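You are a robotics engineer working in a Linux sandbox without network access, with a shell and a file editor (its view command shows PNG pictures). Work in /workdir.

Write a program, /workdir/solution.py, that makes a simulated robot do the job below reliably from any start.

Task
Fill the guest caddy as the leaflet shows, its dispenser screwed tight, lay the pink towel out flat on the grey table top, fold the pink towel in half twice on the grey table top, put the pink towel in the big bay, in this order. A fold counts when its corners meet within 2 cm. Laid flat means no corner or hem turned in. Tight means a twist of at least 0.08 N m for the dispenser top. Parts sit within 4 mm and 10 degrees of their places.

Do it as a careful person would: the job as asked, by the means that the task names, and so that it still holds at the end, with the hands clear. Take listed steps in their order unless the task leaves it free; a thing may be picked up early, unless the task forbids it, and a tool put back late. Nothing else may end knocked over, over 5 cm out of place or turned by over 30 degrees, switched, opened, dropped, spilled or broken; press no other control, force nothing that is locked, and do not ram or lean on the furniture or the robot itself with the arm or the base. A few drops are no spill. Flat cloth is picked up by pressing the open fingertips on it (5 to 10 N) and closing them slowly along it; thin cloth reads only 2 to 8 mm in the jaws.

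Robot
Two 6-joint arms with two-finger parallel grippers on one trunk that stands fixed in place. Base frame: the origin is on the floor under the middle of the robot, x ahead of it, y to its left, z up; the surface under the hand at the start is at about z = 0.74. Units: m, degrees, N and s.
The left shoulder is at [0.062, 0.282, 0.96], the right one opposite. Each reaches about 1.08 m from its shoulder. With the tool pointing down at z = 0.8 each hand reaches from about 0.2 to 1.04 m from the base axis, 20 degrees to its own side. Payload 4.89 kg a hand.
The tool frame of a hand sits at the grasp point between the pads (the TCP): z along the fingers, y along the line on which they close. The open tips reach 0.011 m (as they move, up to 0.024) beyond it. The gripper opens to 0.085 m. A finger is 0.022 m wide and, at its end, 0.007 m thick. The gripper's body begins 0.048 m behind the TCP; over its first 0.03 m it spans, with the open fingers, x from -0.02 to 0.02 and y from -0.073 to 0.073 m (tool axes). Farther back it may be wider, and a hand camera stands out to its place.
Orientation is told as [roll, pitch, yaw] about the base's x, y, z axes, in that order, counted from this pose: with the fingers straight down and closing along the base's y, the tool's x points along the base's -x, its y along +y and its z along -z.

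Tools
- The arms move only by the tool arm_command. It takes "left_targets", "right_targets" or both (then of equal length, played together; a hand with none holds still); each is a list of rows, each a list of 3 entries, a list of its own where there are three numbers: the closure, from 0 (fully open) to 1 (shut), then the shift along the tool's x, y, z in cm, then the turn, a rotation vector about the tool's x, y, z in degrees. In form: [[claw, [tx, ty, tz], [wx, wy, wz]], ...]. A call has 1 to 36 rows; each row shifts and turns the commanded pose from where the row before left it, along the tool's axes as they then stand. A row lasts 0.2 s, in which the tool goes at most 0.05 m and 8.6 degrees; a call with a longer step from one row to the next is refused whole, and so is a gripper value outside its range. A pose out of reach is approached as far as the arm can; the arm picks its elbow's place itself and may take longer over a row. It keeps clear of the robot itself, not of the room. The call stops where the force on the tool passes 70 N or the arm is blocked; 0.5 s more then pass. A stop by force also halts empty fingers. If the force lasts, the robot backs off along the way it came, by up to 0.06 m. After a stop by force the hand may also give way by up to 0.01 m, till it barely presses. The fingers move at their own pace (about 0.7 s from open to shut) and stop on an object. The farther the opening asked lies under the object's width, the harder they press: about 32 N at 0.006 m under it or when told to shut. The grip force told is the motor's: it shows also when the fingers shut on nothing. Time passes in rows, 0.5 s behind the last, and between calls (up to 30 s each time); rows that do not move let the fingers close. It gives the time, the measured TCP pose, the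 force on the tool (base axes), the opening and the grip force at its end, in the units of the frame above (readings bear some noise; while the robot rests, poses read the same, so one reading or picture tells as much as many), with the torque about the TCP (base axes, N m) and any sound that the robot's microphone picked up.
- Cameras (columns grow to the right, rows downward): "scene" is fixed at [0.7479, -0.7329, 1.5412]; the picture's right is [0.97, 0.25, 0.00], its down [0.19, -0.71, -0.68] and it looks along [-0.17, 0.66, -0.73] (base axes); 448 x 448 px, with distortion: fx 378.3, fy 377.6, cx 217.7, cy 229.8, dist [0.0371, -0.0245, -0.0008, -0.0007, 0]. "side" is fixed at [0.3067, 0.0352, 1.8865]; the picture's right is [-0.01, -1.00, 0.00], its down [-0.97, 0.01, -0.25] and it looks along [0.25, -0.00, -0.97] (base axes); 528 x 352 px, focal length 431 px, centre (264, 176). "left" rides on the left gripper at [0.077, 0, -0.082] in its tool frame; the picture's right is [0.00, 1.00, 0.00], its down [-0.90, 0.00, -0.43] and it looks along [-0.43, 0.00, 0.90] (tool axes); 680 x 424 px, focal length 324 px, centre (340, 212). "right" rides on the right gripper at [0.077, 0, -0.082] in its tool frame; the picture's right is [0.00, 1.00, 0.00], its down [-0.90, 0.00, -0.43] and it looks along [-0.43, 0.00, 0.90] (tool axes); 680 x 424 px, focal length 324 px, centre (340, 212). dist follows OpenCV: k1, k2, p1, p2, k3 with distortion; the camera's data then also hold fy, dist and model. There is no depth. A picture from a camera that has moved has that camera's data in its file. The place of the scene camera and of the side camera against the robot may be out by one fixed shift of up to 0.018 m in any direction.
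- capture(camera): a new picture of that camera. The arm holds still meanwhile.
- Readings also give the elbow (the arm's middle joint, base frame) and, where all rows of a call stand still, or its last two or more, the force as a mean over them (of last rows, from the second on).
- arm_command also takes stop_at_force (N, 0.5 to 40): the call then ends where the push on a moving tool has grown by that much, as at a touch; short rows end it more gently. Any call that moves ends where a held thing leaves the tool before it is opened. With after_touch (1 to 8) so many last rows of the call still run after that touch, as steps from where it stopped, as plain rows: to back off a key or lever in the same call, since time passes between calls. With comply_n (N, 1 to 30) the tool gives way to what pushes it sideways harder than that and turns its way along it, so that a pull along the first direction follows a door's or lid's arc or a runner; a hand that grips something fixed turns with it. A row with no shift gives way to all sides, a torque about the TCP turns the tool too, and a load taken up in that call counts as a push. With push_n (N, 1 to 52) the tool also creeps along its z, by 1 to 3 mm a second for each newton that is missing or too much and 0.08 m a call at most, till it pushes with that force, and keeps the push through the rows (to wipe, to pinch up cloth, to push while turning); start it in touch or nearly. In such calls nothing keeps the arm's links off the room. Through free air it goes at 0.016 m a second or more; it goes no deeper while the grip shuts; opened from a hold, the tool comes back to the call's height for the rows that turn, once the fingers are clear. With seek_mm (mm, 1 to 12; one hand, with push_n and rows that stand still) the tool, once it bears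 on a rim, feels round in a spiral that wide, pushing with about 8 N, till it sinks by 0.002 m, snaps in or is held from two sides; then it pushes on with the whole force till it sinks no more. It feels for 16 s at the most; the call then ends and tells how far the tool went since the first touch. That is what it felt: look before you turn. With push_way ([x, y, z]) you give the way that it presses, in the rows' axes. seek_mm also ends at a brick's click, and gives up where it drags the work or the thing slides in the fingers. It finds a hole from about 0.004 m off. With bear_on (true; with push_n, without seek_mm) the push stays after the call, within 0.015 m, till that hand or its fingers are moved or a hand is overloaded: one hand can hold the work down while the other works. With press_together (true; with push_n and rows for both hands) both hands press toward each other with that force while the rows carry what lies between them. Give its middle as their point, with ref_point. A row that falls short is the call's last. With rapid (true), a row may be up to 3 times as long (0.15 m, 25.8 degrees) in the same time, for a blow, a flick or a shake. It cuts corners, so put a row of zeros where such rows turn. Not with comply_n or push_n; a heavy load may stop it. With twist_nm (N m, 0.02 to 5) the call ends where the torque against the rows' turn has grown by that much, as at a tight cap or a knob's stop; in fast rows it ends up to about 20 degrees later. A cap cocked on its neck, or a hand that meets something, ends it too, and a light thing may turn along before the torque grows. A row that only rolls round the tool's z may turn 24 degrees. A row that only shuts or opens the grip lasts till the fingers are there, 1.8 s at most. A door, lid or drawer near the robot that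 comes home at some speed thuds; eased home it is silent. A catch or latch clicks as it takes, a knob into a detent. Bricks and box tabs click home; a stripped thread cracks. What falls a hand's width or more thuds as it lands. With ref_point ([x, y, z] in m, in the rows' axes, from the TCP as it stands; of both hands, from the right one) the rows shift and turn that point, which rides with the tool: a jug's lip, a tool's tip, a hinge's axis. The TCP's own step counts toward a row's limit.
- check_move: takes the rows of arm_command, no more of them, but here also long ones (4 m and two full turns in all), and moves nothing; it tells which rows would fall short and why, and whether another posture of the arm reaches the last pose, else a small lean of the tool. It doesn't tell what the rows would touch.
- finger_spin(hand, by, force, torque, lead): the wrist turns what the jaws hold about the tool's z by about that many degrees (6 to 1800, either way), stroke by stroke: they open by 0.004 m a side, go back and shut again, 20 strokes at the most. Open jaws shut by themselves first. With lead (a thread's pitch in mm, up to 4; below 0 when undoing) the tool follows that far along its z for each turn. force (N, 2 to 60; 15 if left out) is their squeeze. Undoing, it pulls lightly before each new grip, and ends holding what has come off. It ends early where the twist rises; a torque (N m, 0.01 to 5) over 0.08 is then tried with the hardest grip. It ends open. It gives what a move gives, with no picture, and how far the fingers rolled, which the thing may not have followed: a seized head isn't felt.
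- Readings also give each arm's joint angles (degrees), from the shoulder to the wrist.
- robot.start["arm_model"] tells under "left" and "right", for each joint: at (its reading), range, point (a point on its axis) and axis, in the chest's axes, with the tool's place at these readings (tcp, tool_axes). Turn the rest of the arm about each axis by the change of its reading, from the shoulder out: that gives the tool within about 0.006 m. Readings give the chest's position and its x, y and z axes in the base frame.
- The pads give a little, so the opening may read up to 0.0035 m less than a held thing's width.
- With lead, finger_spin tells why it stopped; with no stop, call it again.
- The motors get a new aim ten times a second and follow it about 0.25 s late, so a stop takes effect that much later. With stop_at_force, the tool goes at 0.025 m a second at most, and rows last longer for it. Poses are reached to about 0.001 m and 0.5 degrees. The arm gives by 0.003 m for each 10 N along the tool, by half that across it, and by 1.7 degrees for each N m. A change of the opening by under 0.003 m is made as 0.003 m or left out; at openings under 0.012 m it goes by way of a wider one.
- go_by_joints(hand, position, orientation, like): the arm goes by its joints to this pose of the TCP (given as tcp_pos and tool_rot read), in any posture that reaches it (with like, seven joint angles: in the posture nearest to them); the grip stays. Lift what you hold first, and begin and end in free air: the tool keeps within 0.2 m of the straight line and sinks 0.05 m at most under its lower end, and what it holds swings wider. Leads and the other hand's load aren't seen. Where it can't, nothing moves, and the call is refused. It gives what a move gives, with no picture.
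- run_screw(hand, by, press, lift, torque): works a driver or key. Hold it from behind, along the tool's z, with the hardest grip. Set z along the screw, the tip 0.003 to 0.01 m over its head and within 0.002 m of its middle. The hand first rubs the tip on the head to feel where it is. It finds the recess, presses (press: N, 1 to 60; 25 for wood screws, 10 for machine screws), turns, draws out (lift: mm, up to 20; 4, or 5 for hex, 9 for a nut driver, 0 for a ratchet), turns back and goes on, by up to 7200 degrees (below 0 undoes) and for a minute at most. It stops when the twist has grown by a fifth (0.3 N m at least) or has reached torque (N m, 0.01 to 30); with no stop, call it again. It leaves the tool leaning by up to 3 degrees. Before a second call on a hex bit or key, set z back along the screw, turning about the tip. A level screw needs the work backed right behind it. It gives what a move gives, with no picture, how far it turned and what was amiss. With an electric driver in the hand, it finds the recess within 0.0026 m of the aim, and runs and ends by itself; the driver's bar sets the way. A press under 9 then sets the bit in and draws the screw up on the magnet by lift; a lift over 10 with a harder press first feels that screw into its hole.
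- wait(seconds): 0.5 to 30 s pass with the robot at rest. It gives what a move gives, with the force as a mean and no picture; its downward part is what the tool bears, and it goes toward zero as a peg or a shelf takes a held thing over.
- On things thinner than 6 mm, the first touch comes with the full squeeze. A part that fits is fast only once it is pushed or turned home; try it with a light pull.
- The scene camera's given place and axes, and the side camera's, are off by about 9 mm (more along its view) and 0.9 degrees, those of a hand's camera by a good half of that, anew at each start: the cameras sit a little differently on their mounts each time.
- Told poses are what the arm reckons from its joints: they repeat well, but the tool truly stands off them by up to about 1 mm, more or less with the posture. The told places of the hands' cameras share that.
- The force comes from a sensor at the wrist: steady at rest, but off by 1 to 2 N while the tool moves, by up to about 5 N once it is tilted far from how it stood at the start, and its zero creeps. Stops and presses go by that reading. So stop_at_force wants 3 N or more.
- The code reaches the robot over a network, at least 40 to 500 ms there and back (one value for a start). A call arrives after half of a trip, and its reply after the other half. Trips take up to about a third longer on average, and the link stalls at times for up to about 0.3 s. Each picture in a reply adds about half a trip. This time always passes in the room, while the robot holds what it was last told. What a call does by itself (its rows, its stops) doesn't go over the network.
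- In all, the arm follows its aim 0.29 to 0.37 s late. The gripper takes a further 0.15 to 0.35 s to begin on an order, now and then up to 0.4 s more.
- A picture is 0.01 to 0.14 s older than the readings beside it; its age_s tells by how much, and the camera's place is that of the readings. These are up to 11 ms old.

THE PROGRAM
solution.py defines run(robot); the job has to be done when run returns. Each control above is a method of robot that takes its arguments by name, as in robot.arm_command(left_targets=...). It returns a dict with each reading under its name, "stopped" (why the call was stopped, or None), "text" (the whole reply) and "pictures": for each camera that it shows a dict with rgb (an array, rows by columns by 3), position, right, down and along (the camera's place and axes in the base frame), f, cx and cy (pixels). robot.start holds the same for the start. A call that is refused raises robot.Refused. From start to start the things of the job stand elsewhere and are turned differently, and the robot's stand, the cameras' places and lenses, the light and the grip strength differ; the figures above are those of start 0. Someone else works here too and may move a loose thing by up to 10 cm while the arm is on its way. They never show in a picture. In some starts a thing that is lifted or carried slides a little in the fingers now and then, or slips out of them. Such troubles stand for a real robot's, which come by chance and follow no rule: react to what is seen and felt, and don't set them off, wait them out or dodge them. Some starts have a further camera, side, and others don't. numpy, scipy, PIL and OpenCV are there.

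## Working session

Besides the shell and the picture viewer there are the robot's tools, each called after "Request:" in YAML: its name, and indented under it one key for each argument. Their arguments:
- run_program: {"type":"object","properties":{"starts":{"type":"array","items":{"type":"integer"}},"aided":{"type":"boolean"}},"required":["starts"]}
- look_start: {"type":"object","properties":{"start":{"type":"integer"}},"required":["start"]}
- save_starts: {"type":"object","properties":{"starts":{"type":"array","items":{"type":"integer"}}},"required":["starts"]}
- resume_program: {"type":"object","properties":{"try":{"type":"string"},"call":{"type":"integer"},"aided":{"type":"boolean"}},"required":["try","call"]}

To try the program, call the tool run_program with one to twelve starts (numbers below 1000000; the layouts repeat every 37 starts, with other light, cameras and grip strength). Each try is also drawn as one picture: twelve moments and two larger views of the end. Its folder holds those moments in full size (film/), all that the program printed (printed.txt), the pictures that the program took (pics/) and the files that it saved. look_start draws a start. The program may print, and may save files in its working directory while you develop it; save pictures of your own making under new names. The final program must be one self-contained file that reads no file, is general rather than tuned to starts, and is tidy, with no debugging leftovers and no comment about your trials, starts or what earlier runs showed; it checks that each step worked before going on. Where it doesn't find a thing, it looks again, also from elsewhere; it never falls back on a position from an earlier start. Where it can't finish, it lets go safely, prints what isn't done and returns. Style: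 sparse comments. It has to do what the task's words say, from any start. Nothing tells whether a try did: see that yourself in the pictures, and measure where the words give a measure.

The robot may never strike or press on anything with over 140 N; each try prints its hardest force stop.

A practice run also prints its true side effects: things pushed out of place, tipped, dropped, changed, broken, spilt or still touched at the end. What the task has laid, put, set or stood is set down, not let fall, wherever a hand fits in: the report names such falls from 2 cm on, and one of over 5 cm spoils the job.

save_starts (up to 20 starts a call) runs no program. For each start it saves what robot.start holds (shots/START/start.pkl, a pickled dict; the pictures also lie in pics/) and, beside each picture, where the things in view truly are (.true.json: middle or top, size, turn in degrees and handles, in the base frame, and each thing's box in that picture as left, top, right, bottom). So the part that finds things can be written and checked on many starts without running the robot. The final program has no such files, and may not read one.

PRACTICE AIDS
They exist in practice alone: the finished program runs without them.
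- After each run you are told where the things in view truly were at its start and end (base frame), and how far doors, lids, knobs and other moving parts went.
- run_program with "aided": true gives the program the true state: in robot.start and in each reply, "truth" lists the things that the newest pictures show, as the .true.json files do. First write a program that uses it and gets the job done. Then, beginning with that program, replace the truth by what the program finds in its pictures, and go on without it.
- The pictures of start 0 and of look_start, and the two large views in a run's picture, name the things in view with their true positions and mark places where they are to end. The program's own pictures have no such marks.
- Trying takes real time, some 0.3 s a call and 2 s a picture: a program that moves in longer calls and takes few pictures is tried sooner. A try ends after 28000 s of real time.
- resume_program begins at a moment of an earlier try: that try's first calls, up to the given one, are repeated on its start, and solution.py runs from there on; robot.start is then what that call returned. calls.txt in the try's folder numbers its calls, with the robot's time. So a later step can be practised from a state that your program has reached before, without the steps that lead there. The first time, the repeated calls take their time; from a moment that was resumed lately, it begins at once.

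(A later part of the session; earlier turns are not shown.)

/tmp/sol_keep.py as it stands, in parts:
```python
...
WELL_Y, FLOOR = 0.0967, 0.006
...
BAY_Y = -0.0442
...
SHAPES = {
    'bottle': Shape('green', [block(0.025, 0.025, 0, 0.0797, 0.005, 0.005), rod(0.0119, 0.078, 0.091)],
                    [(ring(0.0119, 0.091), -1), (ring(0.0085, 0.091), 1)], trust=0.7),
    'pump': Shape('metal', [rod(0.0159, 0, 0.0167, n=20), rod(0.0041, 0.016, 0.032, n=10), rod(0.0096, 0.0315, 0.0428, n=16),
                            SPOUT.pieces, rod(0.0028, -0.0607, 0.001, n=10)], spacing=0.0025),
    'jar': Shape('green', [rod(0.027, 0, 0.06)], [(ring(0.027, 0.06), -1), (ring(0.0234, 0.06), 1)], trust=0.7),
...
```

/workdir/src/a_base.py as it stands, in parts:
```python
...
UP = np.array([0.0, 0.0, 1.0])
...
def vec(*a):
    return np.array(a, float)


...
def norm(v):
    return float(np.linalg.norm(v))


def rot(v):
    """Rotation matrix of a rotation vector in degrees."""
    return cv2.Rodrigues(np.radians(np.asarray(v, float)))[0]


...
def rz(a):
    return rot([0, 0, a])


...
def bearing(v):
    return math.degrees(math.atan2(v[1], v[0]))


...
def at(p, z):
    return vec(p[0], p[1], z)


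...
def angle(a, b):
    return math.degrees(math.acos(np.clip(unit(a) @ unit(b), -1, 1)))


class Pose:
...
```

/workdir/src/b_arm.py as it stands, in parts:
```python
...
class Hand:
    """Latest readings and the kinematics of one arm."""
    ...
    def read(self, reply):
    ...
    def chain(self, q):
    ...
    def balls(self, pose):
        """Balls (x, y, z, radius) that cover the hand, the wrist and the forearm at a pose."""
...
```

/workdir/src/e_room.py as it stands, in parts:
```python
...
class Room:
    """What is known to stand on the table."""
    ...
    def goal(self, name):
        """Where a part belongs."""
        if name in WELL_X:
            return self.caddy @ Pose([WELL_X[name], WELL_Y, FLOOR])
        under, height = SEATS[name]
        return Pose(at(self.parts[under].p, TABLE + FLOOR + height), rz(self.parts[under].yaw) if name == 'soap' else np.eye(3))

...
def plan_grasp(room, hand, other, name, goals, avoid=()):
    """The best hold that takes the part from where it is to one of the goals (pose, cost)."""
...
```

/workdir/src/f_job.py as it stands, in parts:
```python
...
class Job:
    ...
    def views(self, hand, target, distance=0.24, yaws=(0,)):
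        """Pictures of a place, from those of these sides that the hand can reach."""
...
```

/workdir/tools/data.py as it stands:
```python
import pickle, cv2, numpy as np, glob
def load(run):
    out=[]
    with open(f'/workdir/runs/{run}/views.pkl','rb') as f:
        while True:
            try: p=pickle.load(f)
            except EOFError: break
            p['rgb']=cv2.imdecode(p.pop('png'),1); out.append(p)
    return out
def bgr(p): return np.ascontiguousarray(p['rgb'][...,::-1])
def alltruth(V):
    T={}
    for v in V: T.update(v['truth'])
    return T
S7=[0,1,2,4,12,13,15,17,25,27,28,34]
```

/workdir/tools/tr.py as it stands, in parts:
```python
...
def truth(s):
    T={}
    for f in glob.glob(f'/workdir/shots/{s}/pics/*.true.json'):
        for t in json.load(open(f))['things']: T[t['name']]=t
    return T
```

```bash
cd /workdir; cat src/e_room.py; cat tools/mock.py; for s in 17 27; do echo == $s; tail -5 runs/034_start$s/log.txt | cut -c1-200; ls runs/034_start$s; done
```

```text
@functools.lru_cache(64)
def gripper_cloud(gap):
    """Points on the outside of a gripper with its camera and wrist, in tool axes."""
    tip, y = tip_reach(gap), gap / 2
    heights = vec(0, 6, 13, 21, 29, 37, 44, 51, 60) / 1000
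    outer = y + np.interp(heights, [0, 0.018, 0.037, 0.048], [0.0075, 0.011, 0.02, 0.033])
    points = [(x * (1 + 6 * h), s * b, tip - h) for h, o in zip(heights, outer) for b in (y, (y + o) / 2, o)
              for x in (-0.011, 0, 0.011) for s in (-1, 1)]
    points += [(x, b, -0.048) for x in (-0.02, 0, 0.02) for b in np.linspace(-y - 0.03, y + 0.03, 9)]
    points += [(x, b, z) for x in (-0.02, 0.02) for b in (-0.07, 0.07) for z in (-0.062, -0.08)]
    points += [(x, b, z) for x in (0.055, 0.08, 0.105) for b in (-0.025, 0, 0.025) for z in (-0.068, -0.105)]
    return np.vstack([points] + [ring(r, z, n=14) for r, z in ((0.04, -0.078), (0.045, -0.12), (0.05, -0.17), (0.06, -0.24))])


def throat(gap):
    """Points where the links of the fingers come inward, in tool axes."""
    return np.array([(x, s * (gap / 2 - 0.004), tip_reach(gap) - h) for x in (-0.011, 0, 0.011) for s in (-1, 1) for h in (0.041, 0.05)])


class Room:
    """What is known to stand on the table."""

    def __init__(self):
        self.caddy = self.board = self.leaflet = None
        self.parts = {}
        self.cells = lattice((0.1, -1.0), (1.1, 0.6), 0.005)
        self.cloth = np.zeros(self.cells.shape[:2], np.float32)

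    def map_cloth(self, views):
        self.cloth[:] = 0
        for colour, top in (('pink', 0.04), ('blue', 0.11)):
            mask = np.uint8(colour_map(views, colour, self.cells, TABLE + 0.012) > 0.45)
            inside = cv2.distanceTransform(mask, cv2.DIST_L2, 3) * 0.005
            self.cloth = np.maximum(self.cloth, np.minimum(top, inside * (0.4 + 8 * top)))

    def solids(self, skip=None):
        fixed = [(WALLS, self.caddy), (BOARD, self.board), (POST, self.board), (EASEL, self.leaflet)]
        return [s for s in fixed if s[1]] + [(SHAPES[n], p) for n, p in self.parts.items() if n != skip]

    def near(self, name, p):
        """The things close to p that may hide the part there."""
        return [(s, q) for s, q in self.solids(name) if s not in (EASEL, BOARD) and s.distance(q.inverse()(p[None])) < 0.029]

    def clearance(self, points, skip=None):
        """The least distance of the points from anything; cloth counts as soft."""
        heap = sample(self.cloth, ((points[:, :2] - self.cells[0, 0]) / 0.005)[:, ::-1])
        soft = np.where(heap > 0.003, 0.006 + 0.25 * (points[:, 2] - TABLE - heap), 1)
        soft = np.maximum(soft, points[:, 2] - TABLE - heap)
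        return min(points[:, 2].min() - TABLE, soft.min(), self.leeway(points, skip))

    def leeway(self, points, skip=None):
        """The least distance of the points from the solid things on the table."""
        return min([0.03] + [shape.distance(pose.inverse()(points)) for shape, pose in self.solids(skip)])

    def goal(self, name):
        """Where a part belongs."""
        if name in WELL_X:
            return self.caddy @ Pose([WELL_X[name], WELL_Y, FLOOR])
        under, height = SEATS[name]
        return Pose(at(self.parts[under].p, TABLE + FLOOR + height), rz(self.parts[under].yaw) if name == 'soap' else np.eye(3))

    def in_bay(self, name):
        p = self.caddy.inverse()(self.parts[name](0, 0, MIDDLE[name]))
        return abs(p[0]) < 0.125 and abs(p[1] - BAY_Y) < 0.09


SEATS = {'pump': ('bottle', 0.085), 'lid': ('jar', 0.0526), 'soap': ('holder', 0.0045)}
SAME_AFTER = {'bottle': 90, 'pump': 45, 'jar': 30, 'lid': 30, 'holder': 180, 'soap': 180}
# Where the jaws may close: middle, bearings of the closing line, width, how far the tips may pass the middle, cost.
ROUND, SQUARE, ACROSS, ALONG = range(0, 360, 15), range(0, 360, 90), (90, 270), (0, 180)
GRIPS = {
    'bottle': [((0, 0, 0.058), SQUARE, 0.05, (0.016, 0.008), 0), ((0, 0, 0.042), SQUARE, 0.05, (0.013,), 0.1),
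               ((0, 0, 0.0865), ROUND, 0.0238, (0.004,), 2)],
    'pump': [((0, 0, 0.0083), ROUND, 0.0318, (0.009, 0.005), 0), ((0, 0, 0.037), ROUND, 0.0192, (0.005,), 2.5)],
    'jar': [((0, 0, 0.04), ROUND, 0.054, (0.012, 0), 0)],
    'lid': [((0, 0, 0.021), ROUND, 0.0146, (0.0045,), 0)],
    'holder': [((x, 0, 0.016), ACROSS, 0.0556, (0.009, 0.0035), 40 * abs(x)) for x in (0, -0.012, 0.012, -0.024, 0.024)]
              + [((0, y, 0.016), ACROSS, 0.003, (0.007,), 3) for y in (-0.0263, 0.0263)],
    'soap': [((x, 0, 0.02), ACROSS, 0.0428, (0.011, 0.004, -0.002), 40 * abs(x)) for x in (0, -0.01, 0.01, -0.02, 0.02)]
            + [((0, 0, 0.02), ALONG, 0.0706, (0.011,), 2)],
}


class Grasp:
    """A hold on a part (the tool in the part's axes), and where the part is to go in it."""

    def __init__(self, hold, width, cost):
        self.hold, self.width, self.cost = hold, width, cost
        self.opening = self.goal = None


def grasps(hand, name, pose):
    back = pose.inverse()
    for middle, bearings, width, depths, cost in GRIPS[name]:
        for y in (pose.R @ heading(b) for b in bearings):
            if abs(y[2]) > 0.55:
                continue
            for lean in (0, -12, 12, -25, 25, -38, 38, -48, 48):
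                z = rot(y * lean) @ unit(y * y[2] - UP)
                R = np.c_[np.cross(y, z), y, z]
                turned = abs(wrap(yaw_of(R) - hand.swing(pose.p) / 2))
                for k, depth in enumerate(depths):
                    hold = back @ Pose(pose(middle) + z * (depth - tip_reach(width)), R)
                    yield Grasp(hold, width, cost + 0.5 * k + 0.025 * angle(z, -UP) + 2 * abs(y[2]) + (turned / 130) ** 2)


def tightness(clearance, enough):
    return 3 * max(0, 1 - clearance / enough) ** 2 + 20 * (clearance < 0.0005)


def plan_grasp(room, hand, other, name, goals, avoid=()):
    """The best hold that takes the part from where it is to one of the goals (pose, cost)."""
    pose, shape = room.parts[name], SHAPES[name]
    best, least = None, 30
    for g in sorted(grasps(hand, name, pose), key=lambda g: g.cost):
        if g.cost + min(extra for _, extra in goals) >= least:
            break
        start = pose @ g.hold
        options = []
        for goal, extra in goals:
            end = goal @ g.hold
            lean = angle(end.R[:, 2], -UP)
            if lean < 60:
                options.append((extra + 0.015 * lean + abs(wrap(yaw_of(end.R) - yaw_of(start.R))) / 300
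                                + (wrap(yaw_of(end.R) - hand.swing(end.p) / 2) / 130) ** 2, goal))
        options.sort(key=lambda o: o[0])
        cost = g.cost + sum(3 * (angle(a.hold.R[:, 1], g.hold.R[:, 1]) % 160 < 20) + 1.5 * (angle(a.hold.R[:, 2], g.hold.R[:, 2]) < 10) for a in avoid)
        if not options or cost + options[0][0] >= least:
            continue
        fits = []
        for spare in (0.016, 0.009):
            opening = min(max(g.width + spare, 0.02), 0.085)
            cloud = gripper_cloud(opening)
            own = shape.distance(g.hold(cloud))
            around = min(room.clearance(start(cloud), name), room.clearance(start(gripper_cloud(g.width)), name))
            fits.append((tightness(around, 0.007) + tightness(own, 0.003) + 60 * (0.016 - spare), opening))
        extra, g.opening = min(fits)
        cost += extra + tightness(shape.distance(g.hold(throat(g.width))) + 0.002, 0.003)
        if cost + options[0][0] >= least or not all(hand.reaches(start + d) for d in (0, 0.1 * UP, -0.07 * start.R[:, 2])):
            continue
        for extra, goal in options:
            end = goal @ g.hold
            if cost + extra >= least:
                break
            extra += tightness(min(room.clearance(end(gripper_cloud(g.width + w)), name) for w in (0, 0.008)), 0.003)
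            apart = norm((end(0, 0, -0.24) - other)[:2]) > 0.24
            if cost + extra < least and apart and hand.reaches(end) and hand.reaches(end + 0.08 * UP):
                best, least, g.goal = g, cost + extra, goal
    if best:
        best.cost = least
    return best
exec(open('/workdir/tools/dev.py').read()); exec(open('/workdir/src/x_all.py').read())
from tr import truth
class Mock:
    class Refused(Exception): pass
    def __init__(self,s):
        self.start=pickle.load(open(f'shots/{s}/start.pkl','rb')); self.H={k:Hand(k,self.start) for k in('left','right')}; self.t=0; self.polys=[]; self.n=0
    def reply(self):
        r=dict(self.start); r.update(stopped=None,time_s=self.t,text='')
        for k,h in self.H.items():
            e=Rotation.from_matrix(h.R@DOWN).as_euler('xyz',degrees=True)
            r[k+'_tcp_pos']=h.p.tolist(); r[k+'_tool_rot']=e.tolist(); r[k+'_finger_gap']=max(0.008,0.0852*(1-h.claw))
        return r
    def arm_command(self,left_targets=None,right_targets=None,**o):
        self.n+=1; n=len(left_targets or right_targets); assert 1<=n<=36; self.t+=0.2*n+0.9; bad=set()
        for i in range(n):
            if 'after_touch' in o and i<n-1 and norm(self.H['left'].p-self.H['right'].p)>self.lengths[0]: continue
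            for k,rows in(('left',left_targets),('right',right_targets)):
                if not rows: continue
                c,t,w=rows[i]; h=self.H[k]; assert norm(t)<=(15 if 'rapid' in o else 5) and norm(w)<=8.6 and 0<=c<=1
                h.p=h.p+h.R@vec(*t)/100; h.R=h.R@rot(w); h.claw=c
                if not h.reaches(h.pose): bad.add((k,'reach',tuple(h.p.round(2).tolist()),round(yaw_of(h.R))))
                if h.pose(0,0,tip_reach(0.0852*(1-c)))[2]<TABLE+0.002: bad.add((k,'table'))
                cl=h.pose(gripper_cloud(max(0.008,0.0852*(1-c))))
                for nm,(sh,po) in zip(('walls','board','post','easel')+tuple(room.parts),room.solids()):
                    d=sh.distance(po.inverse()(cl))
                    if self.n>8 and d<0.003 and not(nm=='board' and d>-0.01): bad.add((k,nm,round(float(d),3)))
            for z in(0,-0.12,-0.24):
                d=norm(self.H['left'].pose(0,0,z)-self.H['right'].pose(0,0,z))
                if d<0.14: bad.add(('close',round(d,2)))
        if 'after_touch' in o: self.lengths.pop(0)
        if bad: print('  call',self.n,sorted(bad,key=str)[:3],len(bad))
        return self.reply()
    def poly(self):
        import traceback
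        names=[f.name for f in traceback.extract_stack()]
        for n in names[::-1]:
            if n in self.polys:
                p=self.polys[n]; return p.pop(0) if len(p)>1 else p[0]
    def capture(self,camera):
        if camera=='scene': return {}
        h=self.H[camera]; im=np.full((424,680,3),150,np.uint8); cam=h.pose@CAMERA
        q=(np.array([at(p,CLOTH) for p in self.poly()])-cam.p)@cam.R; uv=q[:,:2]/q[:,2:]*323.7+[339.5,211.5]
        cv2.fillPoly(im,[(uv*8).astype(np.int32)],(235,150,130),cv2.LINE_AA,3)
        return {'pictures':{camera:dict(rgb=im,f=323.7,cx=340,cy=212)}}
def keep(*a): pass
def keep_start(*a): pass
Job.track_caddy=lambda *a: True
import io,contextlib,traceback
def log(*a):
    if a[0] in('pair','APART','FAILED','release','ATTEMPT'): print('   ',*[_f(x) for x in a])
for s,f in eval(sys.argv[1]):
    r=Mock(s); J=Whole(r); T=truth(s); room=J.room; k=f
    variant(r); V['lax']=1; TRIES=2
    room.caddy=Pose(at(T['guest caddy']['centre'],.74)); t=T['guest set board']; room.board=Pose(at(t['centre'],.74),rz(wrap(t['yaw']+90,180)))
    t=T['caddy leaflet']; room.leaflet=Pose(at(t['centre'],.74),rz(t['yaw']+90))@Pose([-.0965,0,0])
    for h in(J.left,J.right): h.mount['known']=True; h.table_y=room.caddy.p[1]-0.28
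    J.ease_caddy(); J.make_room(); room.parts.update({n:room.goal(n) for n in WELL_X}); room.parts.update({n:room.goal(n)@Pose([0,0,0],rz(180)) for n in SEATS}); print('start',s,J.centre.round(3),round(J.near,3),round(J.far,3),np.round(J.free_band(),3)); c=J.centre; st=min(J.far-0.035,c[0]+0.15); P=lambda *a:[c[:2]+p for p in a]
    flat=P((0.135,0.206),(-0.135,0.206),(-0.135,-0.206),(0.135,-0.206)); g=c[0]+0.135-min(J.far-0.05,c[0]+0.115); strip=P((0.135-g,0.206),(-g,0.2),(-g,-0.2),(0.135-g,-0.206))
    r.polys=dict(spread=[P((0.1,0.1),(0.1,-0.02),(-0.05,-0.1),(-0.1,0),(0,0.1)),P((0.135,0.206),(-0.05,0.2),(-0.135,0.1),(-0.135,-0.206),(0.135,-0.206)) if f%2 else P((-0.135,0.206),(0.05,0.2),(0.135,0.1),(0.135,-0.206),(-0.135,-0.206)),flat],
      trail=[P((0,-0.06),(0.08,0.02),(0.05,0.4),(-0.05,0.4),(-0.08,0.02))],
      take_flap=[[(st-0.07,c[1]-0.08),(st-0.25,c[1]-0.23),(st-0.25,c[1]+0.23),(st-0.07,c[1]+0.08),(st-0.13,c[1])]],
      halve=[[p+(0,0.03) for p in P((0.135,0.105),(-0.135,0.105),(-0.135,-0.105),(0.135,-0.105))],[p+(min(J.far-0.025,max(c[0]+0.11,0.57))-0.11-c[0],0.03) for p in P((0.073,0.108),(-0.073,0.108),(-0.073,-0.108),(0.073,-0.108))]],stow=[P((0.135,0.5),(0,0.5),(0,0.3),(0.135,0.3))])
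    fx=min(J.far-0.03,max(c[0]+0.15,0.66))-0.11-c[0]
    r.polys['behold']=[[p+(0,0.04) for p in P((0.141,0.108),(-0.141,0.108),(-0.141,-0.108),(0.141,-0.108))],[p+(fx,0.04) for p in P((0.076,0.108),(-0.076,0.108),(-0.076,-0.108),(0.076,-0.108))]]
    r.polys['behold']*=1; r.polys['views']=r.polys['trim']=r.polys['behold'][1:]; r.polys['put_in']=[room.caddy(frame(0.11,0.075,y=BAY_Y))]
    Outline.right_flap_on_top=lambda s: f%3==0
    r.lengths=[0.46,0.35,0.35,0.35,0.35]
    if len(sys.argv)>2: r.polys['spread']=[flat]
    if os.environ.get('ASM'):
        J.turned=0; J.sight=lambda n:None; print(J.screw()); print(J.seat(J.left,'pump',J.left.pose+(0,0,-0.06))); print(J.seat(J.left,'lid',J.left.pose+(0,0,-0.02))); continue
    try: J.put_away()
    except Failed as e: print('  FAILED',e,[f.name for f in traceback.extract_tb(e.__traceback__)])
    print('  time',r.t,'calls',r.n,len(r.polys))
== 17
1364 pic 101 l
1364   T [[0.577,0.111,0.751],[0.597,0.138,0.768],[0.594,0.128,0.759],[0.59,0.133,0.754]] 0.260 0.783 sides [0.038,0.014,0.008,0.026]
1364   O [0.49,0.19] 0.6 [0.198,0.161] area 0.232 cut  [0.584,0.272]:1.4 [0.392,0.124]:0.9 [0.573,0.11]:2.7
1364 APART bay 32.883 [[-6.0,7.0],[20.0,-13.0],[-4.0,5.0],[6.0,-3.0]] TRUE adj 34 max 34 [[23.0,-15.0],[1.0,-1.0],[6.0,2.0],[-4.0,6.0]]
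1364 FAILED its corners lie 33 mm apart
log.txt
pics
printed.txt
solution.py
start.pkl
views.pkl
== 27
1231 carry r off [ 1.  -0.1 -0.8] yaw 90 F [1.1,2.4,-2.6] gap 7.7 
1231   Tp [[0.732,-0.021,0.762],[0.708,-0.019,0.76],[0.691,-0.019,0.765],[0.741,-0.016,0.783]] 0.110 0.903 sides [0.024,0.018,0.053,0.023]
1236 carry l off [ 0.7 -1.4  4.4] yaw -90 F [3.7,-0.2,9.9] gap 7.7 
1236 carry r off [ 1.3 -0.3  3.2] yaw 90 F [3.8,0.8,8.0] gap 7.1 
1236   Tp [[0.632,-0.021,0.747],[0.626,-0.017,0.746],[0.607,-0.018,0.743],[0.616,-0.015,0.766]] 0.250 0.775 sides [0.007,0.019,0.025,0.026]
log.txt
pics
printed.txt
solution.py
start.pkl
views.pkl
```

```bash
cd /workdir; for d in runs/034_start*; do echo $d $(stat -c '%y' $d/solution.py | cut -c12-19) $(stat -c '%y' $d/start.pkl | cut -c12-19) $(stat -c '%y' $d/log.txt | cut -c12-19) $(tail -1 $d/log.txt | cut -c1-5) $(ls $d | tr '\n' ' ') $(du -sh $d | cut -f1); done; cat runs/034_start17/printed.txt | tail -5; cat runs/034_start27/printed.txt | tail; df -h /workdir | tail -1; free -g
```

```text
runs/034_start1 03:44:34 03:44:35 04:30:18 1151 calls.txt film film.png log.txt pics printed.txt solution.py start.pkl views.pkl 85M
runs/034_start12 03:41:16 03:41:17 04:32:14 1155 calls.txt film film.png log.txt pics printed.txt solution.py start.pkl views.pkl 75M
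runs/034_start13 03:44:34 03:44:35 04:33:05 1177 calls.txt film film.png log.txt pics printed.txt solution.py start.pkl views.pkl 73M
runs/034_start17 03:44:36 03:44:37 04:40:31 1364 log.txt pics printed.txt solution.py start.pkl views.pkl 102M
runs/034_start2 03:44:24 03:44:25 04:34:53 1201 calls.txt film film.png log.txt pics printed.txt solution.py start.pkl views.pkl 83M
runs/034_start27 03:41:26 03:41:27 04:41:21 1236 log.txt pics printed.txt solution.py start.pkl views.pkl 81M
runs/034_start28 03:44:21 03:44:22 04:04:42 chest calls.txt film film.png log.txt pics printed.txt solution.py start.pkl views.pkl 49M
runs/034_start3 03:41:23 03:41:24 04:43:27 1236 calls.txt film film.png log.txt pics printed.txt solution.py start.pkl views.pkl 84M
runs/034_start33 03:41:19 03:41:20 04:41:34 1226 calls.txt film film.png log.txt pics printed.txt solution.py start.pkl views.pkl 72M
runs/034_start34 03:41:17 03:41:18 04:40:56 1213 calls.txt film film.png log.txt pics printed.txt solution.py start.pkl views.pkl 76M
runs/034_start6 03:44:23 03:44:24 04:33:52 1175 calls.txt film film.png log.txt pics printed.txt solution.py start.pkl views.pkl 86M
runs/034_start9 03:41:18 03:41:19 04:04:27 chest calls.txt film film.png log.txt pics printed.txt solution.py start.pkl views.pkl 48M
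soap: it has shifted in the fingers
soap: it has shifted in the fingers
towel: the second fold does not lie well
towel: its corners lie 34 mm apart
towel: its corners lie 33 mm apart
towel: the second fold does not lie well
towel: a layer is not in the jaws
towel: its corners lie 36 mm apart
/dev/vda        252G  7.1G   75G   9% /
               total        used        free      shared  buff/cache   available
Mem:               3           0           3           0           0           3
Swap:              0           0           0
```

```bash
cd /workdir; sed -n 262,297p runs/034_start9/log.txt | cut -c1-420; grep -rl "check_move" old/ runs/*/solution.py 2>/dev/null | head; grep -rh "would meet the other\|would meet" runs/*/log.txt | cut -c1-120 | sed 's/^ *[0-9]* //' | sort | uniq -c | sort -rn | head -20
```

```text
 527   T [[0.514,-0.367,0.743],[0.248,-0.357,0.743],[0.256,0.045,0.743],[0.527,0.05,0.743]] 0.980 0.751 sides [0.266,0.402,0.271,0.417]
 527   O [0.39,-0.157] -1.2 [0.286,0.42] area 1.029 whole FLAT [0.248,-0.362]:0.8 [0.515,-0.371]:0.8 [0.528,0.05]:0.8 [0.257,0.046]:0.9
 527 pair 0.763 0.068 False -0/-12/t0/r60 -0/12/t0/r60
 548 pinch 47 c-1 l off [ 2.8 -0.4 -4.2] yaw -1 F [0.8,-1.6,7.6] gap 5.3 
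 548   at l [273.6,-157.4,744.7]
 548 pinch 47 c-1 r off [-0.2 -0.4 -2.5] yaw -1 F [-0.5,-0.8,7.6] gap 8.4 
 548   at r [502.6,-159.5,746.4]
 549 carry l off [-0.3  1.3 -4.2] yaw -1 F [0.5,-1.0,-0.7] gap 5.3 
 549 carry r off [-0.6 -0.1 -3.3] yaw -1 F [0.3,-0.4,-0.3] gap 8.0 
 553 carry l off [-0.8 -1.   1.6] yaw -7 F [-1.9,-2.5,1.2] gap 4.9 
 553 carry r off [-1.6 -0.3  0.5] yaw 7 F [-0.2,-2.4,-2.0] gap 6.6 
 553   Tp [[0.505,0.07,0.77],[0.237,0.063,0.769],[0.229,0.071,0.78],[0.505,0.076,0.773]] 0.100 0.976 sides [0.268,0.016,0.276,0.007]
 553 SHORT [array([0.   , 0.14 , 0.148]), array([-0.   ,  0.129,  0.143])] time_s: 556.6
left_tcp_pos: [0.2526, -0.0722, 0.9174]
left_tool_rot: [60.7, -6.1, -10.3]
left_ft_force: [-1.4, -2.3, 1.4]
left_torque: [-0.04, -0.02, -0.15]
left_finger_gap: 0.0049
left_finger_force: 10.6
left_joint angles: [67.6, 41.9, 0.0, 71.9, 58.4, 121.0, 77.4]
left_elbow: [0.1619, 0.155, 1.2761]
left hand out of reach, approached as far as the arm can: row 12 (row 12: the arm would meet the other arm; short by 0.012 m and 0.0 degrees)
right_tcp_pos: [0.4889, -0.0831, 0.9129]
right_tool_rot: [61.1, 5.9, 10.3]
right_ft_force: [-0.6, 2.7, -0.9]
right_torque: [-0.07, -0.04, 0.09]
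right_finger_gap: 0.0066
right_finger_force: 16.8
right_joint angles: [-0.4, 17.6, 0.0, 121.4, 115.3, 31.7, -20.5]
right_elbow: [0.189, -0.4142, 1.365]
left joints allow a turn about the tool's z of: [250.0, -90.0]
right joints allow a turn about the tool's z of: [190.0, -150.0]
chest position: [-0.0002, 0.0, 
 557 carry l off [  0.5 139.8 147.5] yaw -7 F [-1.4,-2.3,1.4] gap 4.9 
 557 carry r off [ -0.4 129.  143. ] yaw 7 F [-0.6,2.7,-0.9] gap 6.6 
 557 FAILED the towel was lost or caught (it fell short)
old/src_14/x_probe.py
old/src_8/x_probe.py
old/src_17/x_probe.py
old/src_10/x_probe.py
old/src_12/x_probe.py
old/src_3/x_probe.py
old/src_11/x_probe.py
old/src_6/x_probe.py
old/src_9/x_probe.py
old/src_16/x_probe.py
     12 FAILED the arms would meet
      6 right hand out of reach, approached as far as the arm can: row 1 (row 1: the arm would meet the other arm; short by 0.03
      2 right hand out of reach, approached as far as the arm can: row 2 (row 2: the arm would meet the other arm; short by 0.03
      2 right hand out of reach, approached as far as the arm can: row 1 (row 1: the arm would meet the other arm; short by 0.04
      2 left hand out of reach, approached as far as the arm can: row 12 (row 12: the arm would meet the other arm; short by 0.0
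      2 END the arms would meet
      1 right hand out of reach, approached as far as the arm can: row 4 (row 4: the arm would meet the other arm; short by 0.03
      1 right hand out of reach, approached as far as the arm can: row 3 (row 3: the arm would meet the other arm; short by 0.03
      1 near 0.950 0 0.190 right hand would fall short: row 16, 17, 18, 19, 20, 21, 22, 23, 24, 25, 26 (row 16: the arm wou
      1 near 0.760 15 0.280 right hand would fall short: row 15, 16, 17, 18, 19, 20, 21, 22, 23, 24, 25, 26 (row 15: the ar
      1 near 0.760 0 0.350 right hand would fall short: row 8, 9, 10, 11, 12, 13, 14, 15, 16, 17, 18, 19, 20, 21, 22, 23, 2
```

```bash
cd /workdir; cat > tools/t10.py <<'E'
exec(open('/workdir/tools/dev.py').read())
st=pickle.load(open('runs/034_start9/start.pkl','rb'))
L,R=Hand('left',st),Hand('right',st)
for h,q in((L,[67.6,41.9,71.9,58.4,121,77.4]),(R,[-0.4,17.6,121.4,115.3,31.7,-20.5])):
    p,Rm,pts,ax=h.chain(np.array(q)); print(h.side,p.round(3),Rm[:,2].round(2),Rm[:,0].round(2)); print(pts.round(3)); print(ax.round(2))
    h.b=h.balls(Pose(p,Rm))
D=np.linalg.norm(L.b[:,None,:3]-R.b[:,:3],axis=2)-L.b[:,3:]-R.b[:,3]; print((D*1000).round())
print(st['arm_model']['left'])
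E
python tools/t10.py
```

```text
left [ 0.253 -0.072  0.918] [ 0.21  0.85 -0.49] [-0.98  0.18 -0.11]
[[ 0.06   0.42   0.96 ]
 [-0.068  0.367  0.96 ]
 [ 0.162  0.155  1.276]
 [ 0.298 -0.177  1.118]
 [ 0.181 -0.225  1.118]
 [ 0.223 -0.193  0.987]]
[[ 0.    0.   -1.  ]
 [ 0.92  0.38  0.  ]
 [ 0.92  0.38  0.  ]
 [-0.92 -0.38 -0.  ]
 [ 0.22 -0.52 -0.82]
 [-0.21 -0.85  0.49]]
right [ 0.489 -0.083  0.913] [-0.2   0.85 -0.48] [-0.98 -0.18  0.1 ]
[[ 0.06  -0.42   0.96 ]
 [ 0.061 -0.282  0.96 ]
 [ 0.188 -0.414  1.365]
 [ 0.446 -0.416  1.069]
 [ 0.446 -0.289  1.069]
 [ 0.517 -0.204  0.981]]
[[ 0.    0.    1.  ]
 [ 0.01  1.    0.  ]
 [ 0.01  1.   -0.  ]
 [-0.01 -1.   -0.  ]
 [-0.92  0.01  0.4 ]
 [-0.21  0.85 -0.48]]
[[215. 216. 241. 239. 168. 266. 126. 162. 131. 136.]
 [220. 202. 208. 206. 134. 220. 142. 205. 191. 208.]
 [245. 209. 187. 193. 125. 186. 188. 265. 271. 301.]
 [248. 212. 199. 187. 129. 189. 183. 273. 266. 285.]
 [319. 287. 271. 269. 204. 264. 250. 323. 311. 322.]
 [274. 226. 192. 189. 137. 170. 226. 319. 326. 355.]
 [254. 254. 285. 265. 207. 298. 158. 210. 158. 134.]
 [159. 151. 187. 153. 111. 196.  72. 165. 134. 139.]
 [240. 222. 246. 201. 174. 235. 161. 260. 222. 211.]
 [327. 304. 320. 270. 254. 296. 255. 356. 315. 294.]]
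{'at': [-6.42, 6.54, 0.0, 92.29, 98.85, 89.98, -6.39], 'range': [[-170.0, 170.0], [-95.0, 112.0], [0.0, 0.0], [2.0, 164.0], [-66.0, 273.0], [-170.0, 170.0], [-175.0, 175.0]], 'point': [[0.06, 0.42, 0.0], [0.0754, 0.2829, 0.0], [0.0754, 0.2829, 0.0], [0.1089, 0.4185, 0.4222], [0.4938, 0.4617, 0.362], [0.508, 0.3355, 0.362], [0.6074, 0.3467, 0.2621]], 'axis': [[0.0, 0.0, -1.0], [-0.1118, 0.9937, 0.0], [0.0, 0.0, 0.0], [-0.1118, 0.9937, 0.0], [0.1118, -0.9937, 0.0], [0.9937, 0.1118, 0.0003], [-0.0003, 0.0003, 1.0]], 'slides': [False, False, False, False, False, False, False], 'tcp': [0.6075, 0.3467, 0.12], 'tool_axes': [[-1.0, -0.0004, -0.0003], [-0.0004, 1.0, -0.0003], [0.0003, -0.0003, -1.0]]}
```

```bash
cd /workdir; cat tools/tr.py | head -20; cat > tools/t11.py <<'E'
exec(open('/workdir/tools/dev.py').read())
from tr import truth
for s in (0,1,2,3,9,12,13,15,33,28):
    st=pickle.load(open(f'shots/{s}/start.pkl','rb')); T=truth(s); room=Room(); L=Hand('left',st); Rr=Hand('right',st)
    room.caddy=Pose(at(T['guest caddy']['centre'],.74))
    t=T.get('caddy leaflet')
    if t: room.leaflet=Pose(at(t['centre'],.74),rz(t['yaw']+90))@Pose([-.0965,0,0])
    L.table_y=room.caddy.p[1]-0.28
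    room.parts['bottle']=room.goal('bottle'); home=room.goal('pump'); other=vec(max(room.caddy.p[0]-.03,.45),room.caddy.p[1]-.72,1.02)
    print(s,room.caddy.p.round(2),end=' ')
    for spin in (12,168):
        R=room.caddy.R@rot([-103,0,0])@rz(spin); p=room.caddy(np.clip(0.47-room.caddy.p[0],-0.03,0.05),BAY_Y,FLOOR)
        room.parts['pump']=Pose(at(p,.746-(SHAPES['pump'].points@R[2]).min()),R)
        for goals in ([(Pose(home.p,rz(a)),0) for a in range(0,360,45)],[(Pose(home.p,rz(173)),0)]):
            g=plan_grasp(room,L,other,'pump',goals)
            if g:
                e=g.goal@g.hold; print('| %d: c%.1f spout %.0f lean %.0f z%s'%(spin,g.cost,g.goal.yaw,angle(e.R[:,2],-UP),round(bearing(e.R[:,2]))),end=' ')
            else: print('| %d: none'%spin,end=' ')
    print()
E
python tools/t11.py
```

```text
import json,glob,pickle
def truth(s):
    T={}
    for f in glob.glob(f'/workdir/shots/{s}/pics/*.true.json'):
        for t in json.load(open(f))['things']: T[t['name']]=t
    return T
0 [0.5  0.18 0.74] | 12: c4.4 spout -45 lean 55 z30 | 12: none | 168: c4.4 spout 90 lean 55 z15 | 168: c4.7 spout 173 lean 55 z98 
1 [0.5  0.18 0.74] | 12: c4.3 spout -45 lean 55 z30 | 12: none | 168: c4.4 spout 90 lean 55 z15 | 168: c4.7 spout 173 lean 55 z98 
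2 [0.55 0.23 0.74] | 12: c4.3 spout -45 lean 55 z30 | 12: none | 168: c4.4 spout 90 lean 55 z15 | 168: c4.7 spout 173 lean 55 z98 
3 [0.44 0.28 0.74] | 12: c4.5 spout -45 lean 55 z30 | 12: c5.4 spout 173 lean 55 z-112 | 168: c4.5 spout 90 lean 55 z15 | 168: c4.9 spout 173 lean 55 z98 
9 [0.4  0.18 0.74] | 12: c4.4 spout -45 lean 55 z30 | 12: none | 168: c6.6 spout 90 lean 55 z0 | 168: c6.8 spout 173 lean 55 z83 
12 [0.4  0.23 0.74] | 12: c4.4 spout -45 lean 55 z30 | 12: c5.4 spout 173 lean 55 z-112 | 168: c6.6 spout 135 lean 55 z45 | 168: c6.8 spout 173 lean 55 z83 
13 [0.44 0.23 0.74] | 12: c4.3 spout -45 lean 55 z30 | 12: c29.8 spout 173 lean 55 z-112 | 168: c4.4 spout 90 lean 55 z15 | 168: c4.7 spout 173 lean 55 z98 
15 [0.6  0.23 0.74] | 12: c4.3 spout -45 lean 55 z30 | 12: none | 168: c4.4 spout 90 lean 55 z15 | 168: c4.7 spout 173 lean 55 z98 
33 [0.6  0.23 0.74] | 12: c4.4 spout -45 lean 55 z30 | 12: none | 168: c4.4 spout 90 lean 55 z15 | 168: c4.7 spout 173 lean 55 z98 
28 [0.4  0.18 0.74] | 12: c4.4 spout -45 lean 55 z30 | 12: none | 168: c6.6 spout 135 lean 55 z45 | 168: c6.8 spout 173 lean 55 z83 
```

```bash
cd /workdir; grep -n "FAILED" runs/034_start13/log.txt | head; awk '$1>=815 && $1<=838' runs/034_start13/log.txt | cut -c1-200; echo; awk '$1>=1030 && $1<=1050' runs/034_start13/log.txt | cut -c1-200;  echo; awk '$1>=1140 && $1<=1160' runs/034_start13/log.txt | cut -c1-200
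```

```text
348: 739 FAILED its corners lie 55 mm apart
382: 836 FAILED the arms would meet
459:1048 FAILED the arms would meet
497:1157 FAILED the arms would meet
502:1177 FAILED it does not lie flat
 816 carry l off [ 1.2 -1.   0.2] yaw 45 F [0.7,-1.5,-0.3] gap 4.4 
 816 carry r off [-0.6  0.2  0.2] yaw 45 F [0.7,2.4,0.4] gap 3.9 
 818 carry l off [-0.5  0.8 -0.1] yaw 45 F [-0.1,0.3,0.2] gap 4.4 
 823 pic 68 l
 823   T [[0.514,-0.24,0.743],[0.366,-0.372,0.769],[0.434,-0.132,0.743],[0.349,0.096,0.743]] 0.380 0.798 sides [0.2,0.251,0.243,0.374]
 823   O [0.427,-0.15] -0.2 [0.17,0.492] area 0.388 cut  [0.513,-0.24]:0.6
 836 pinch 44 c0 l off [-17.9 -12.7  -4.4] yaw -56 F [1.8,2.0,7.4] gap 6.0 
 836   at l [460.7,-254.7,743.0]
 836 FAILED the arms would meet

1030 carry r off [ 0.2 -0.4  0.1] yaw 45 F [0.4,-2.0,2.8] gap 6.0 
1036 pic 77 r
1036   T [[0.481,-0.23,0.743],[0.394,-0.378,0.753],[0.578,-0.052,0.746],[0.38,0.08,0.743]] 0.630 0.767 sides [0.172,0.374,0.238,0.326]
1036   O [0.48,-0.155] -0.2 [0.197,0.46] area 0.436 cut  [0.58,-0.05]:0.6
1048 pinch 44 c2 r off [-18.   12.6  -4. ] yaw 56 F [1.7,-1.0,6.6] gap 6.4 
1048   at r [527.2,-35.8,743.4]
1048 FAILED the arms would meet

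1145 pic 82 r
1145   T [[0.485,-0.237,0.743],[0.396,-0.387,0.752],[0.572,-0.049,0.747],[0.363,0.067,0.743]] 0.620 0.773 sides [0.175,0.381,0.239,0.328]
1145   O [0.476,-0.164] 0.2 [0.194,0.459] area 0.429 cut  [0.573,-0.047]:0.5 [0.388,0.063]:2.3
1157 pinch 44 c2 r off [-18.    9.4  -4.2] yaw 62 F [1.9,-1.0,6.6] gap 6.0 
1157   at r [520.6,-39.8,743.2]
1157 FAILED the arms would meet
```

```bash
cd /workdir; grep -n "caddy\|nudge\|zone\|survey" runs/034_start33/log.txt | cut -c1-170 | awk 'NR<=8 || NR%6==0' | head -24; python tools/tq5.py 034 2>&1 | tail -32
```

```text
9:  10 survey [0.595,0.23,0.74] 0.058 0.857 [0.609,-0.4,0.74] 0.762 [0.813,-0.066,0.74] [[0.6, -2.0, -0.8], [-3.2, -0.7, -3.2]]
16:  29 nudge l [0.595,0.298,0.766] yaw 90 F [0.8,-4.3,1.2] gap 85.2 
19:  36 find caddy [-0.103,-0.365,-0.0] 0.211 0.875 err [ 0.3 -0.5 -0.4] tilt 0/0
30:  54 caddy [0.591,1.217] -0.151 0.754 120 err [0.9 0.7 0.4] tilt 0/0
40:  74 caddy [0.377,0.631] 0.247 0.796 90 err [ 0.7  0.2 -0.4] tilt 0/0
43:  81 caddy [0.039,-1.277] 0.196 0.806 168 err [ 0.7 -1.1 -0.3] tilt 0/0
57: 103 caddy [-0.853,0.435] 0.162 0.642 110 err [-0.2 -0.7  0.7] tilt 0/0
60: 113 caddy [-0.374,1.205] 0.208 0.792 260 err [ 0.3  0.1 -0.3] tilt 0/0
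96: 217     {'name': 'dispenser top', 'centre': [0.689, 0.369, 0.817], 'size': [0.032, 0.048, 0.105], 'yaw': -174.0, 'tilt': 0, 'foot_top_z': [0.765, 0.87]} {'name': 'squ
147: 296 caddy [-0.334,0.258] 0.072 0.722 108 err [ 1.  -0.8 -0.3] tilt 0/0
200: 380 caddy [-0.34,0.587] 0.078 0.689 76 err [ 1.5  0.4 -0.3] tilt 0/0
034 1   1001  o52 top  -0.5 bot   0.1 in  31  24 len 279 277 gap 10.4 [10.0] -91/-0/t   hang  -8   0 -17 res -23   7  -1 sum -31 max 31
034 34   798* o52 top   0.1 bot   2.6 in  35  33 len 256 271 gap 12.0 [10.7] -89/-12/   hang  -5  -2 -40 res -20   5 -24 sum -49 max 31
034 34   763  o52 top   0.3 bot   6.6 in  35  36 len 278 277 gap  4.4 [4.4] -90/-12/   thin
034 1    632  o52 top   0.7 bot   2.6 in  30  26 len 278 277 gap  6.8 [4.8] -91/-0/t   thin
034 17  1217  o52 top   1.4 bot   2.4 in  30  26 len 277 279 gap  9.7 [9.2] -92/-0/t   hang  -4  -2 -22 res -20   6  -6 sum -32 max 26
034 6    622  o52 top   1.4 bot   3.5 in  30  25 len 277 276 gap 10.0 [9.2] -91/-0/t   hang  -5  -2 -21 res -17   5  -9 sum -31 max 22
034 13   590  o52 top   1.7 bot   0.7 in  32  23 len 279 276 gap  9.2 [8.7] -90/-0/t   hang  -3  -1 -19 res -16   5  -5 sum -26 max 26
034 6   1133  o52 top   1.8 bot   4.9 in  32  28 len 276 277 gap 10.8 [9.2] -91/-12/   hang  -1  -3 -34 res -11   4 -23 sum -38 max 31
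034 1    677* o52 top   2.4 bot   3.1 in  32  28 len 266 271 gap 11.6 [10.0] -90/-0/t   hang  -5  -4 -27 res  -9   6 -14 sum -29 max 21
034 27  1211  o52 top   3.4 bot   3.8 in  28  25 len 276 280 gap  9.9 [9.3] -90/-0/t   thin
034 6    946  o52 top   3.8 bot   3.5 in  33  26 len 277 278 gap  9.6 [9.2] -90/-12/   hang  -4  -1 -35 res -13   7 -23 sum -43 max 32
034 12   702  o52 top   4.1 bot  -2.5 in  33  34 len 279 277 gap  9.6 [9.0] -88/-12/   hang  -4  -4 -41 res -21   7 -23 sum -51 max 32
034 2    847  o52 top   4.4 bot   9.0 in  29  29 len 274 276 gap  7.7 [7.7] -89/-0/t   hang -21 -33 -51 res -37 -33 -43 sum -47 max 44
034 2    557  o52 top   4.6 bot   5.8 in  31  26 len 278 278 gap  9.9 [8.8] -89/-12/   hang  -3  -5 -24 res -13   4 -11 sum -28 max 18
034 3    786  o52 top   4.7 bot  -1.7 in  32  30 len 277 277 gap  9.7 [8.7] -90/-12/   hang  -4  -1 -28 res -17   3 -18 sum -38 max 23
034 2   1158  o52 top   5.0 bot   0.2 in  30  28 len 277 279 gap  7.9 [7.3] -88/-0/t   hang  -2  -1 -34 res -14   5 -24 sum -43 max 32
034 3    977  o60 top  -0.6 bot   7.8 in  33  37 len 279 278 gap  9.1 [8.0] -93/-12/   hang -20  -6 -23 res -31   1 -10 sum -42 max 33
034 27   726  o60 top   1.5 bot   7.8 in  36  34 len 277 277 gap  8.4 [7.7] -93/-12/   hang -33 -38 -55 res -50 -31 -44 sum -63 max 52
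034 12   897  o60 top   1.7 bot   8.4 in  34  36 len 278 276 gap 14.4 [9.9] -91/-12/   hang -18 -18 -37 res -26  -7 -15 sum -34 max 28
034 27   946  o60 top   1.9 bot   5.4 in  32  28 len 277 278 gap  7.1 [5.9] -91/-0/t   thin
034 27   984* o60 top   2.1 bot   5.0 in  32  28 len 269 273 gap  9.9 [9.3] -92/-0/t   hang  -1  -2 -39 res -15   6 -24 sum -45 max 34
034 33   579  o60 top   2.8 bot   7.9 in  34  32 len 277 279 gap 10.3 [8.9] -92/-12/   hang -24 -33 -48 res -38 -32 -42 sum -48 max 44
034 33   912  o60 top   2.9 bot   2.6 in  33  28 len 276 279 gap  8.4 [8.4] -89/-12/   hang  -3  -4 -37 res -15   4 -23 sum -42 max 31
034 34   574  o60 top   3.7 bot  -5.1 in  30  29 len 278 274 gap 10.1 [9.7] -88/-12/   hang   0   3 -33 res  -9   7 -25 sum -41 max 34
034 34   986  o60 top   3.8 bot   3.2 in  28  23 len 277 279 gap 12.4 [11.1] -92/-0/t   hang  -2  -7 -41 res -14   3 -31 sum -48 max 36
034 34  1176  o60 top   3.9 bot   6.1 in  31  26 len 278 278 gap 10.5 [9.7] -92/-12/   hang -22 -40 -67 res -31 -31 -54 sum -54 max 63
034 17   670  o60 top   4.0 bot  10.1 in  32  33 len 278 277 gap  8.8 [8.0] -94/-12/   hang -22 -39 -60 res -47 -33 -49 sum -63 max 57
034 33  1104  o60 top   5.0 bot  12.2 in  32  32 len 276 277 gap 10.3 [9.1] -92/-12/   hang -24 -37 -51 res -31 -30 -37 sum -38 max 38
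034 17   922  o60 top   5.1 bot   1.5 in  31  25 len 278 278 gap 10.1 [9.7] -91/-0/t   hang   2   1 -26 res -10   6 -13 sum -29 max 23
034 3   1192  o60 top   7.3 bot  -0.8 in  31  32 len 277 277 gap 10.1 [8.4] -88/-12/   hang  -1   0 -44 res -13   8 -31 sum -52 max 40
```

```bash
cd /workdir; cat > tools/t12.py <<'E'
import pickle,sys,numpy as np,glob
for d in sorted(glob.glob('runs/%s_start*'%sys.argv[1])):
    f=open(d+'/views.pkl','rb'); last={}; out=[]
    while 1:
        try: p=pickle.load(f)
        except Exception: break
        for n in ('guest caddy','guest set board','caddy leaflet'):
            t=p['truth'].get(n)
            if t:
                c=np.array(t['centre'][:2]+[t['yaw']/300])
                if n in last and np.abs(c-last[n][0]).max()>0.004: out.append('%s %d-%d %s'%(n.split()[-1],last[n][1],p['time'],((c-last[n][0])*[1000,1000,300]).round().tolist()))
                last[n]=(c,p['time'])
    print(d[9:],out)
E
python tools/t12.py 034; awk '$1>=590 && $1<=735' runs/034_start33/log.txt | grep -v "  T\|  O" | cut -c1-170
```

```text
start1 ['caddy 11-37 [0.0, 34.0, 0.0]', 'board 428-465 [0.0, -30.0, 0.0]']
start12 ['caddy 12-36 [0.0, 32.0, -1.0]', 'board 528-565 [-2.0, -30.0, -1.0]']
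start13 ['caddy 13-39 [0.0, 35.0, 0.0]', 'board 412-450 [0.0, -30.0, 0.0]']
start17 ['caddy 11-37 [0.0, 34.0, 0.0]', 'board 495-532 [0.0, -31.0, 0.0]']
start2 ['caddy 10-35 [0.0, 34.0, 0.0]', 'board 389-424 [-3.0, -34.0, -4.0]']
start27 ['caddy 11-33 [-1.0, 32.0, 0.0]', 'board 393-428 [-3.0, -30.0, -4.0]']
start28 ['caddy 10-35 [0.0, 34.0, 0.0]', 'board 390-425 [0.0, -28.0, 0.0]']
start3 ['caddy 11-34 [0.0, 34.0, 0.0]', 'board 391-426 [-1.0, -31.0, 0.0]']
start33 ['caddy 10-33 [0.0, 34.0, 0.0]', 'board 388-423 [-2.0, -30.0, -3.0]', 'caddy 1196-1225 [-2.0, 19.0, 3.0]']
start34 ['caddy 10-34 [0.0, 34.0, 0.0]', 'board 402-437 [-1.0, -38.0, -1.0]']
start6 ['caddy 10-34 [0.0, 34.0, 0.0]', 'board 372-406 [0.0, -30.0, 0.0]']
start9 ['caddy 10-34 [-1.0, 34.0, 0.0]', 'board 406-441 [0.0, -28.0, 0.0]']
 596 pinch 60 c-1 l off [ 1.4 -1.4 -1.1] yaw -92 F [1.4,-0.2,11.3] gap 10.3 
 596   at l [590.1,-15.6,748.6]
 596 pinch 60 c-1 r off [ 0.9  1.  -1.9] yaw 89 F [-0.4,0.2,10.9] gap 10.1 
 596   at r [584.7,-167.2,745.6]
 596 carry l off [-1.4  0.5 -5.1] yaw -92 F [0.6,-0.4,0.2] gap 8.9 
 596 carry r off [-1.  -1.  -4.8] yaw 88 F [0.1,-0.7,0.2] gap 9.6 
 600 carry l off [ 0.  -0.6 -0.1] yaw -95 F [0.0,0.0,-0.1] gap 7.9 
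 600 carry r off [-0.4 -0.2  0.6] yaw 90 F [1.4,1.1,3.0] gap 8.9 
 606 carry l off [ 1.4 -0.2  3.1] yaw -90 F [2.5,0.2,6.2] gap 7.7 
 606 carry r off [1.  0.5 2.8] yaw 90 F [2.3,-0.3,6.9] gap 8.4 
 615 pic 56 r
 615 FAILED the second fold does not lie well
 615 ATTEMPT 7 0.060 1.500 0.065 0.065
 630 pinch 36 c1 l off [-17.2   0.5  -9.1] yaw -90 F [2.1,1.0,7.1] gap 3.1 
 630   at l [646.8,2.0,758.3]
 631 carry l off [-1.1 -0.8 -3.9] yaw -90 F [0.4,-0.1,-0.1] gap 2.4 
 635 carry l off [-0.3  1.4  0.5] yaw -45 F [0.2,0.1,-1.5] gap 1.9 
 638 carry l off [-0.4 -0.1  1.2] yaw -45 F [0.9,0.1,0.5] gap 1.7 
 641 pic 57 r
 641 last 0.406
 641 trailing [0.559,-0.145,0.743] 0.623 0.406
 652 pinch 44 c1 r off [-16.   12.4  -3.8] yaw 52 F [1.4,-2.2,7.1] gap 4.1 
 652   at r [530.5,-99.9,743.7]
 655 carry l off [ 0.1 -0.4  0.1] yaw -45 F [0.3,-0.3,0.5] gap 1.7 
 655 carry r off [ 0.2  1.3 -1.2] yaw 45 F [-0.1,-0.5,0.0] gap 4.1 
 655 FAILED the towel slipped
 668 carry r off [-0.1 -0.7  0.3] yaw 45 F [-0.4,-0.2,0.8] gap 4.1 
 674 pic 58 r
 686 pinch 44 c-1 l off [-20.5   0.5  -3.3] yaw -90 F [3.5,0.6,7.5] gap 7.2 
 686   at l [658.8,68.4,744.1]
 690 carry l off [-0.4 -2.4 -4.8] yaw -45 F [0.5,-0.1,-1.4] gap 3.1 
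 694 carry l off [-1.2 -0.3 -0.3] yaw -45 F [0.0,-1.0,0.5] gap 3.1 
 697 pic 59 r
 697 last 0.353
 697 trailing [0.53,-0.065,0.743] 0.619 0.353
 707 pinch 44 c0 r off [-5.4 20.6 -4.3] yaw 16 F [0.8,-2.0,7.3] gap 6.0 
 707   at r [533.5,-11.0,743.1]
 710 carry l off [ 0.8 -0.6  0.4] yaw -45 F [1.0,0.0,0.2] gap 3.1 
 710 carry r off [ 0.4 -0.5 -3.8] yaw 45 F [-0.2,-0.7,0.5] gap 5.5 
 710 diagonal 0.428 -1.000
 721 carry l off [ 1.  -0.5  0.2] yaw -45 F [1.3,-1.2,0.6] gap 3.1 
 721 carry r off [0.2 0.4 0.1] yaw 45 F [0.7,0.9,1.3] gap 5.5 
 722 carry l off [-0.1  0.3 -0.2] yaw -45 F [0.4,0.4,1.2] gap 3.1 
 727 pic 60 l
 727 right flap
 729 pic 61 l
 729 FAILED the cloth is out of reach
```

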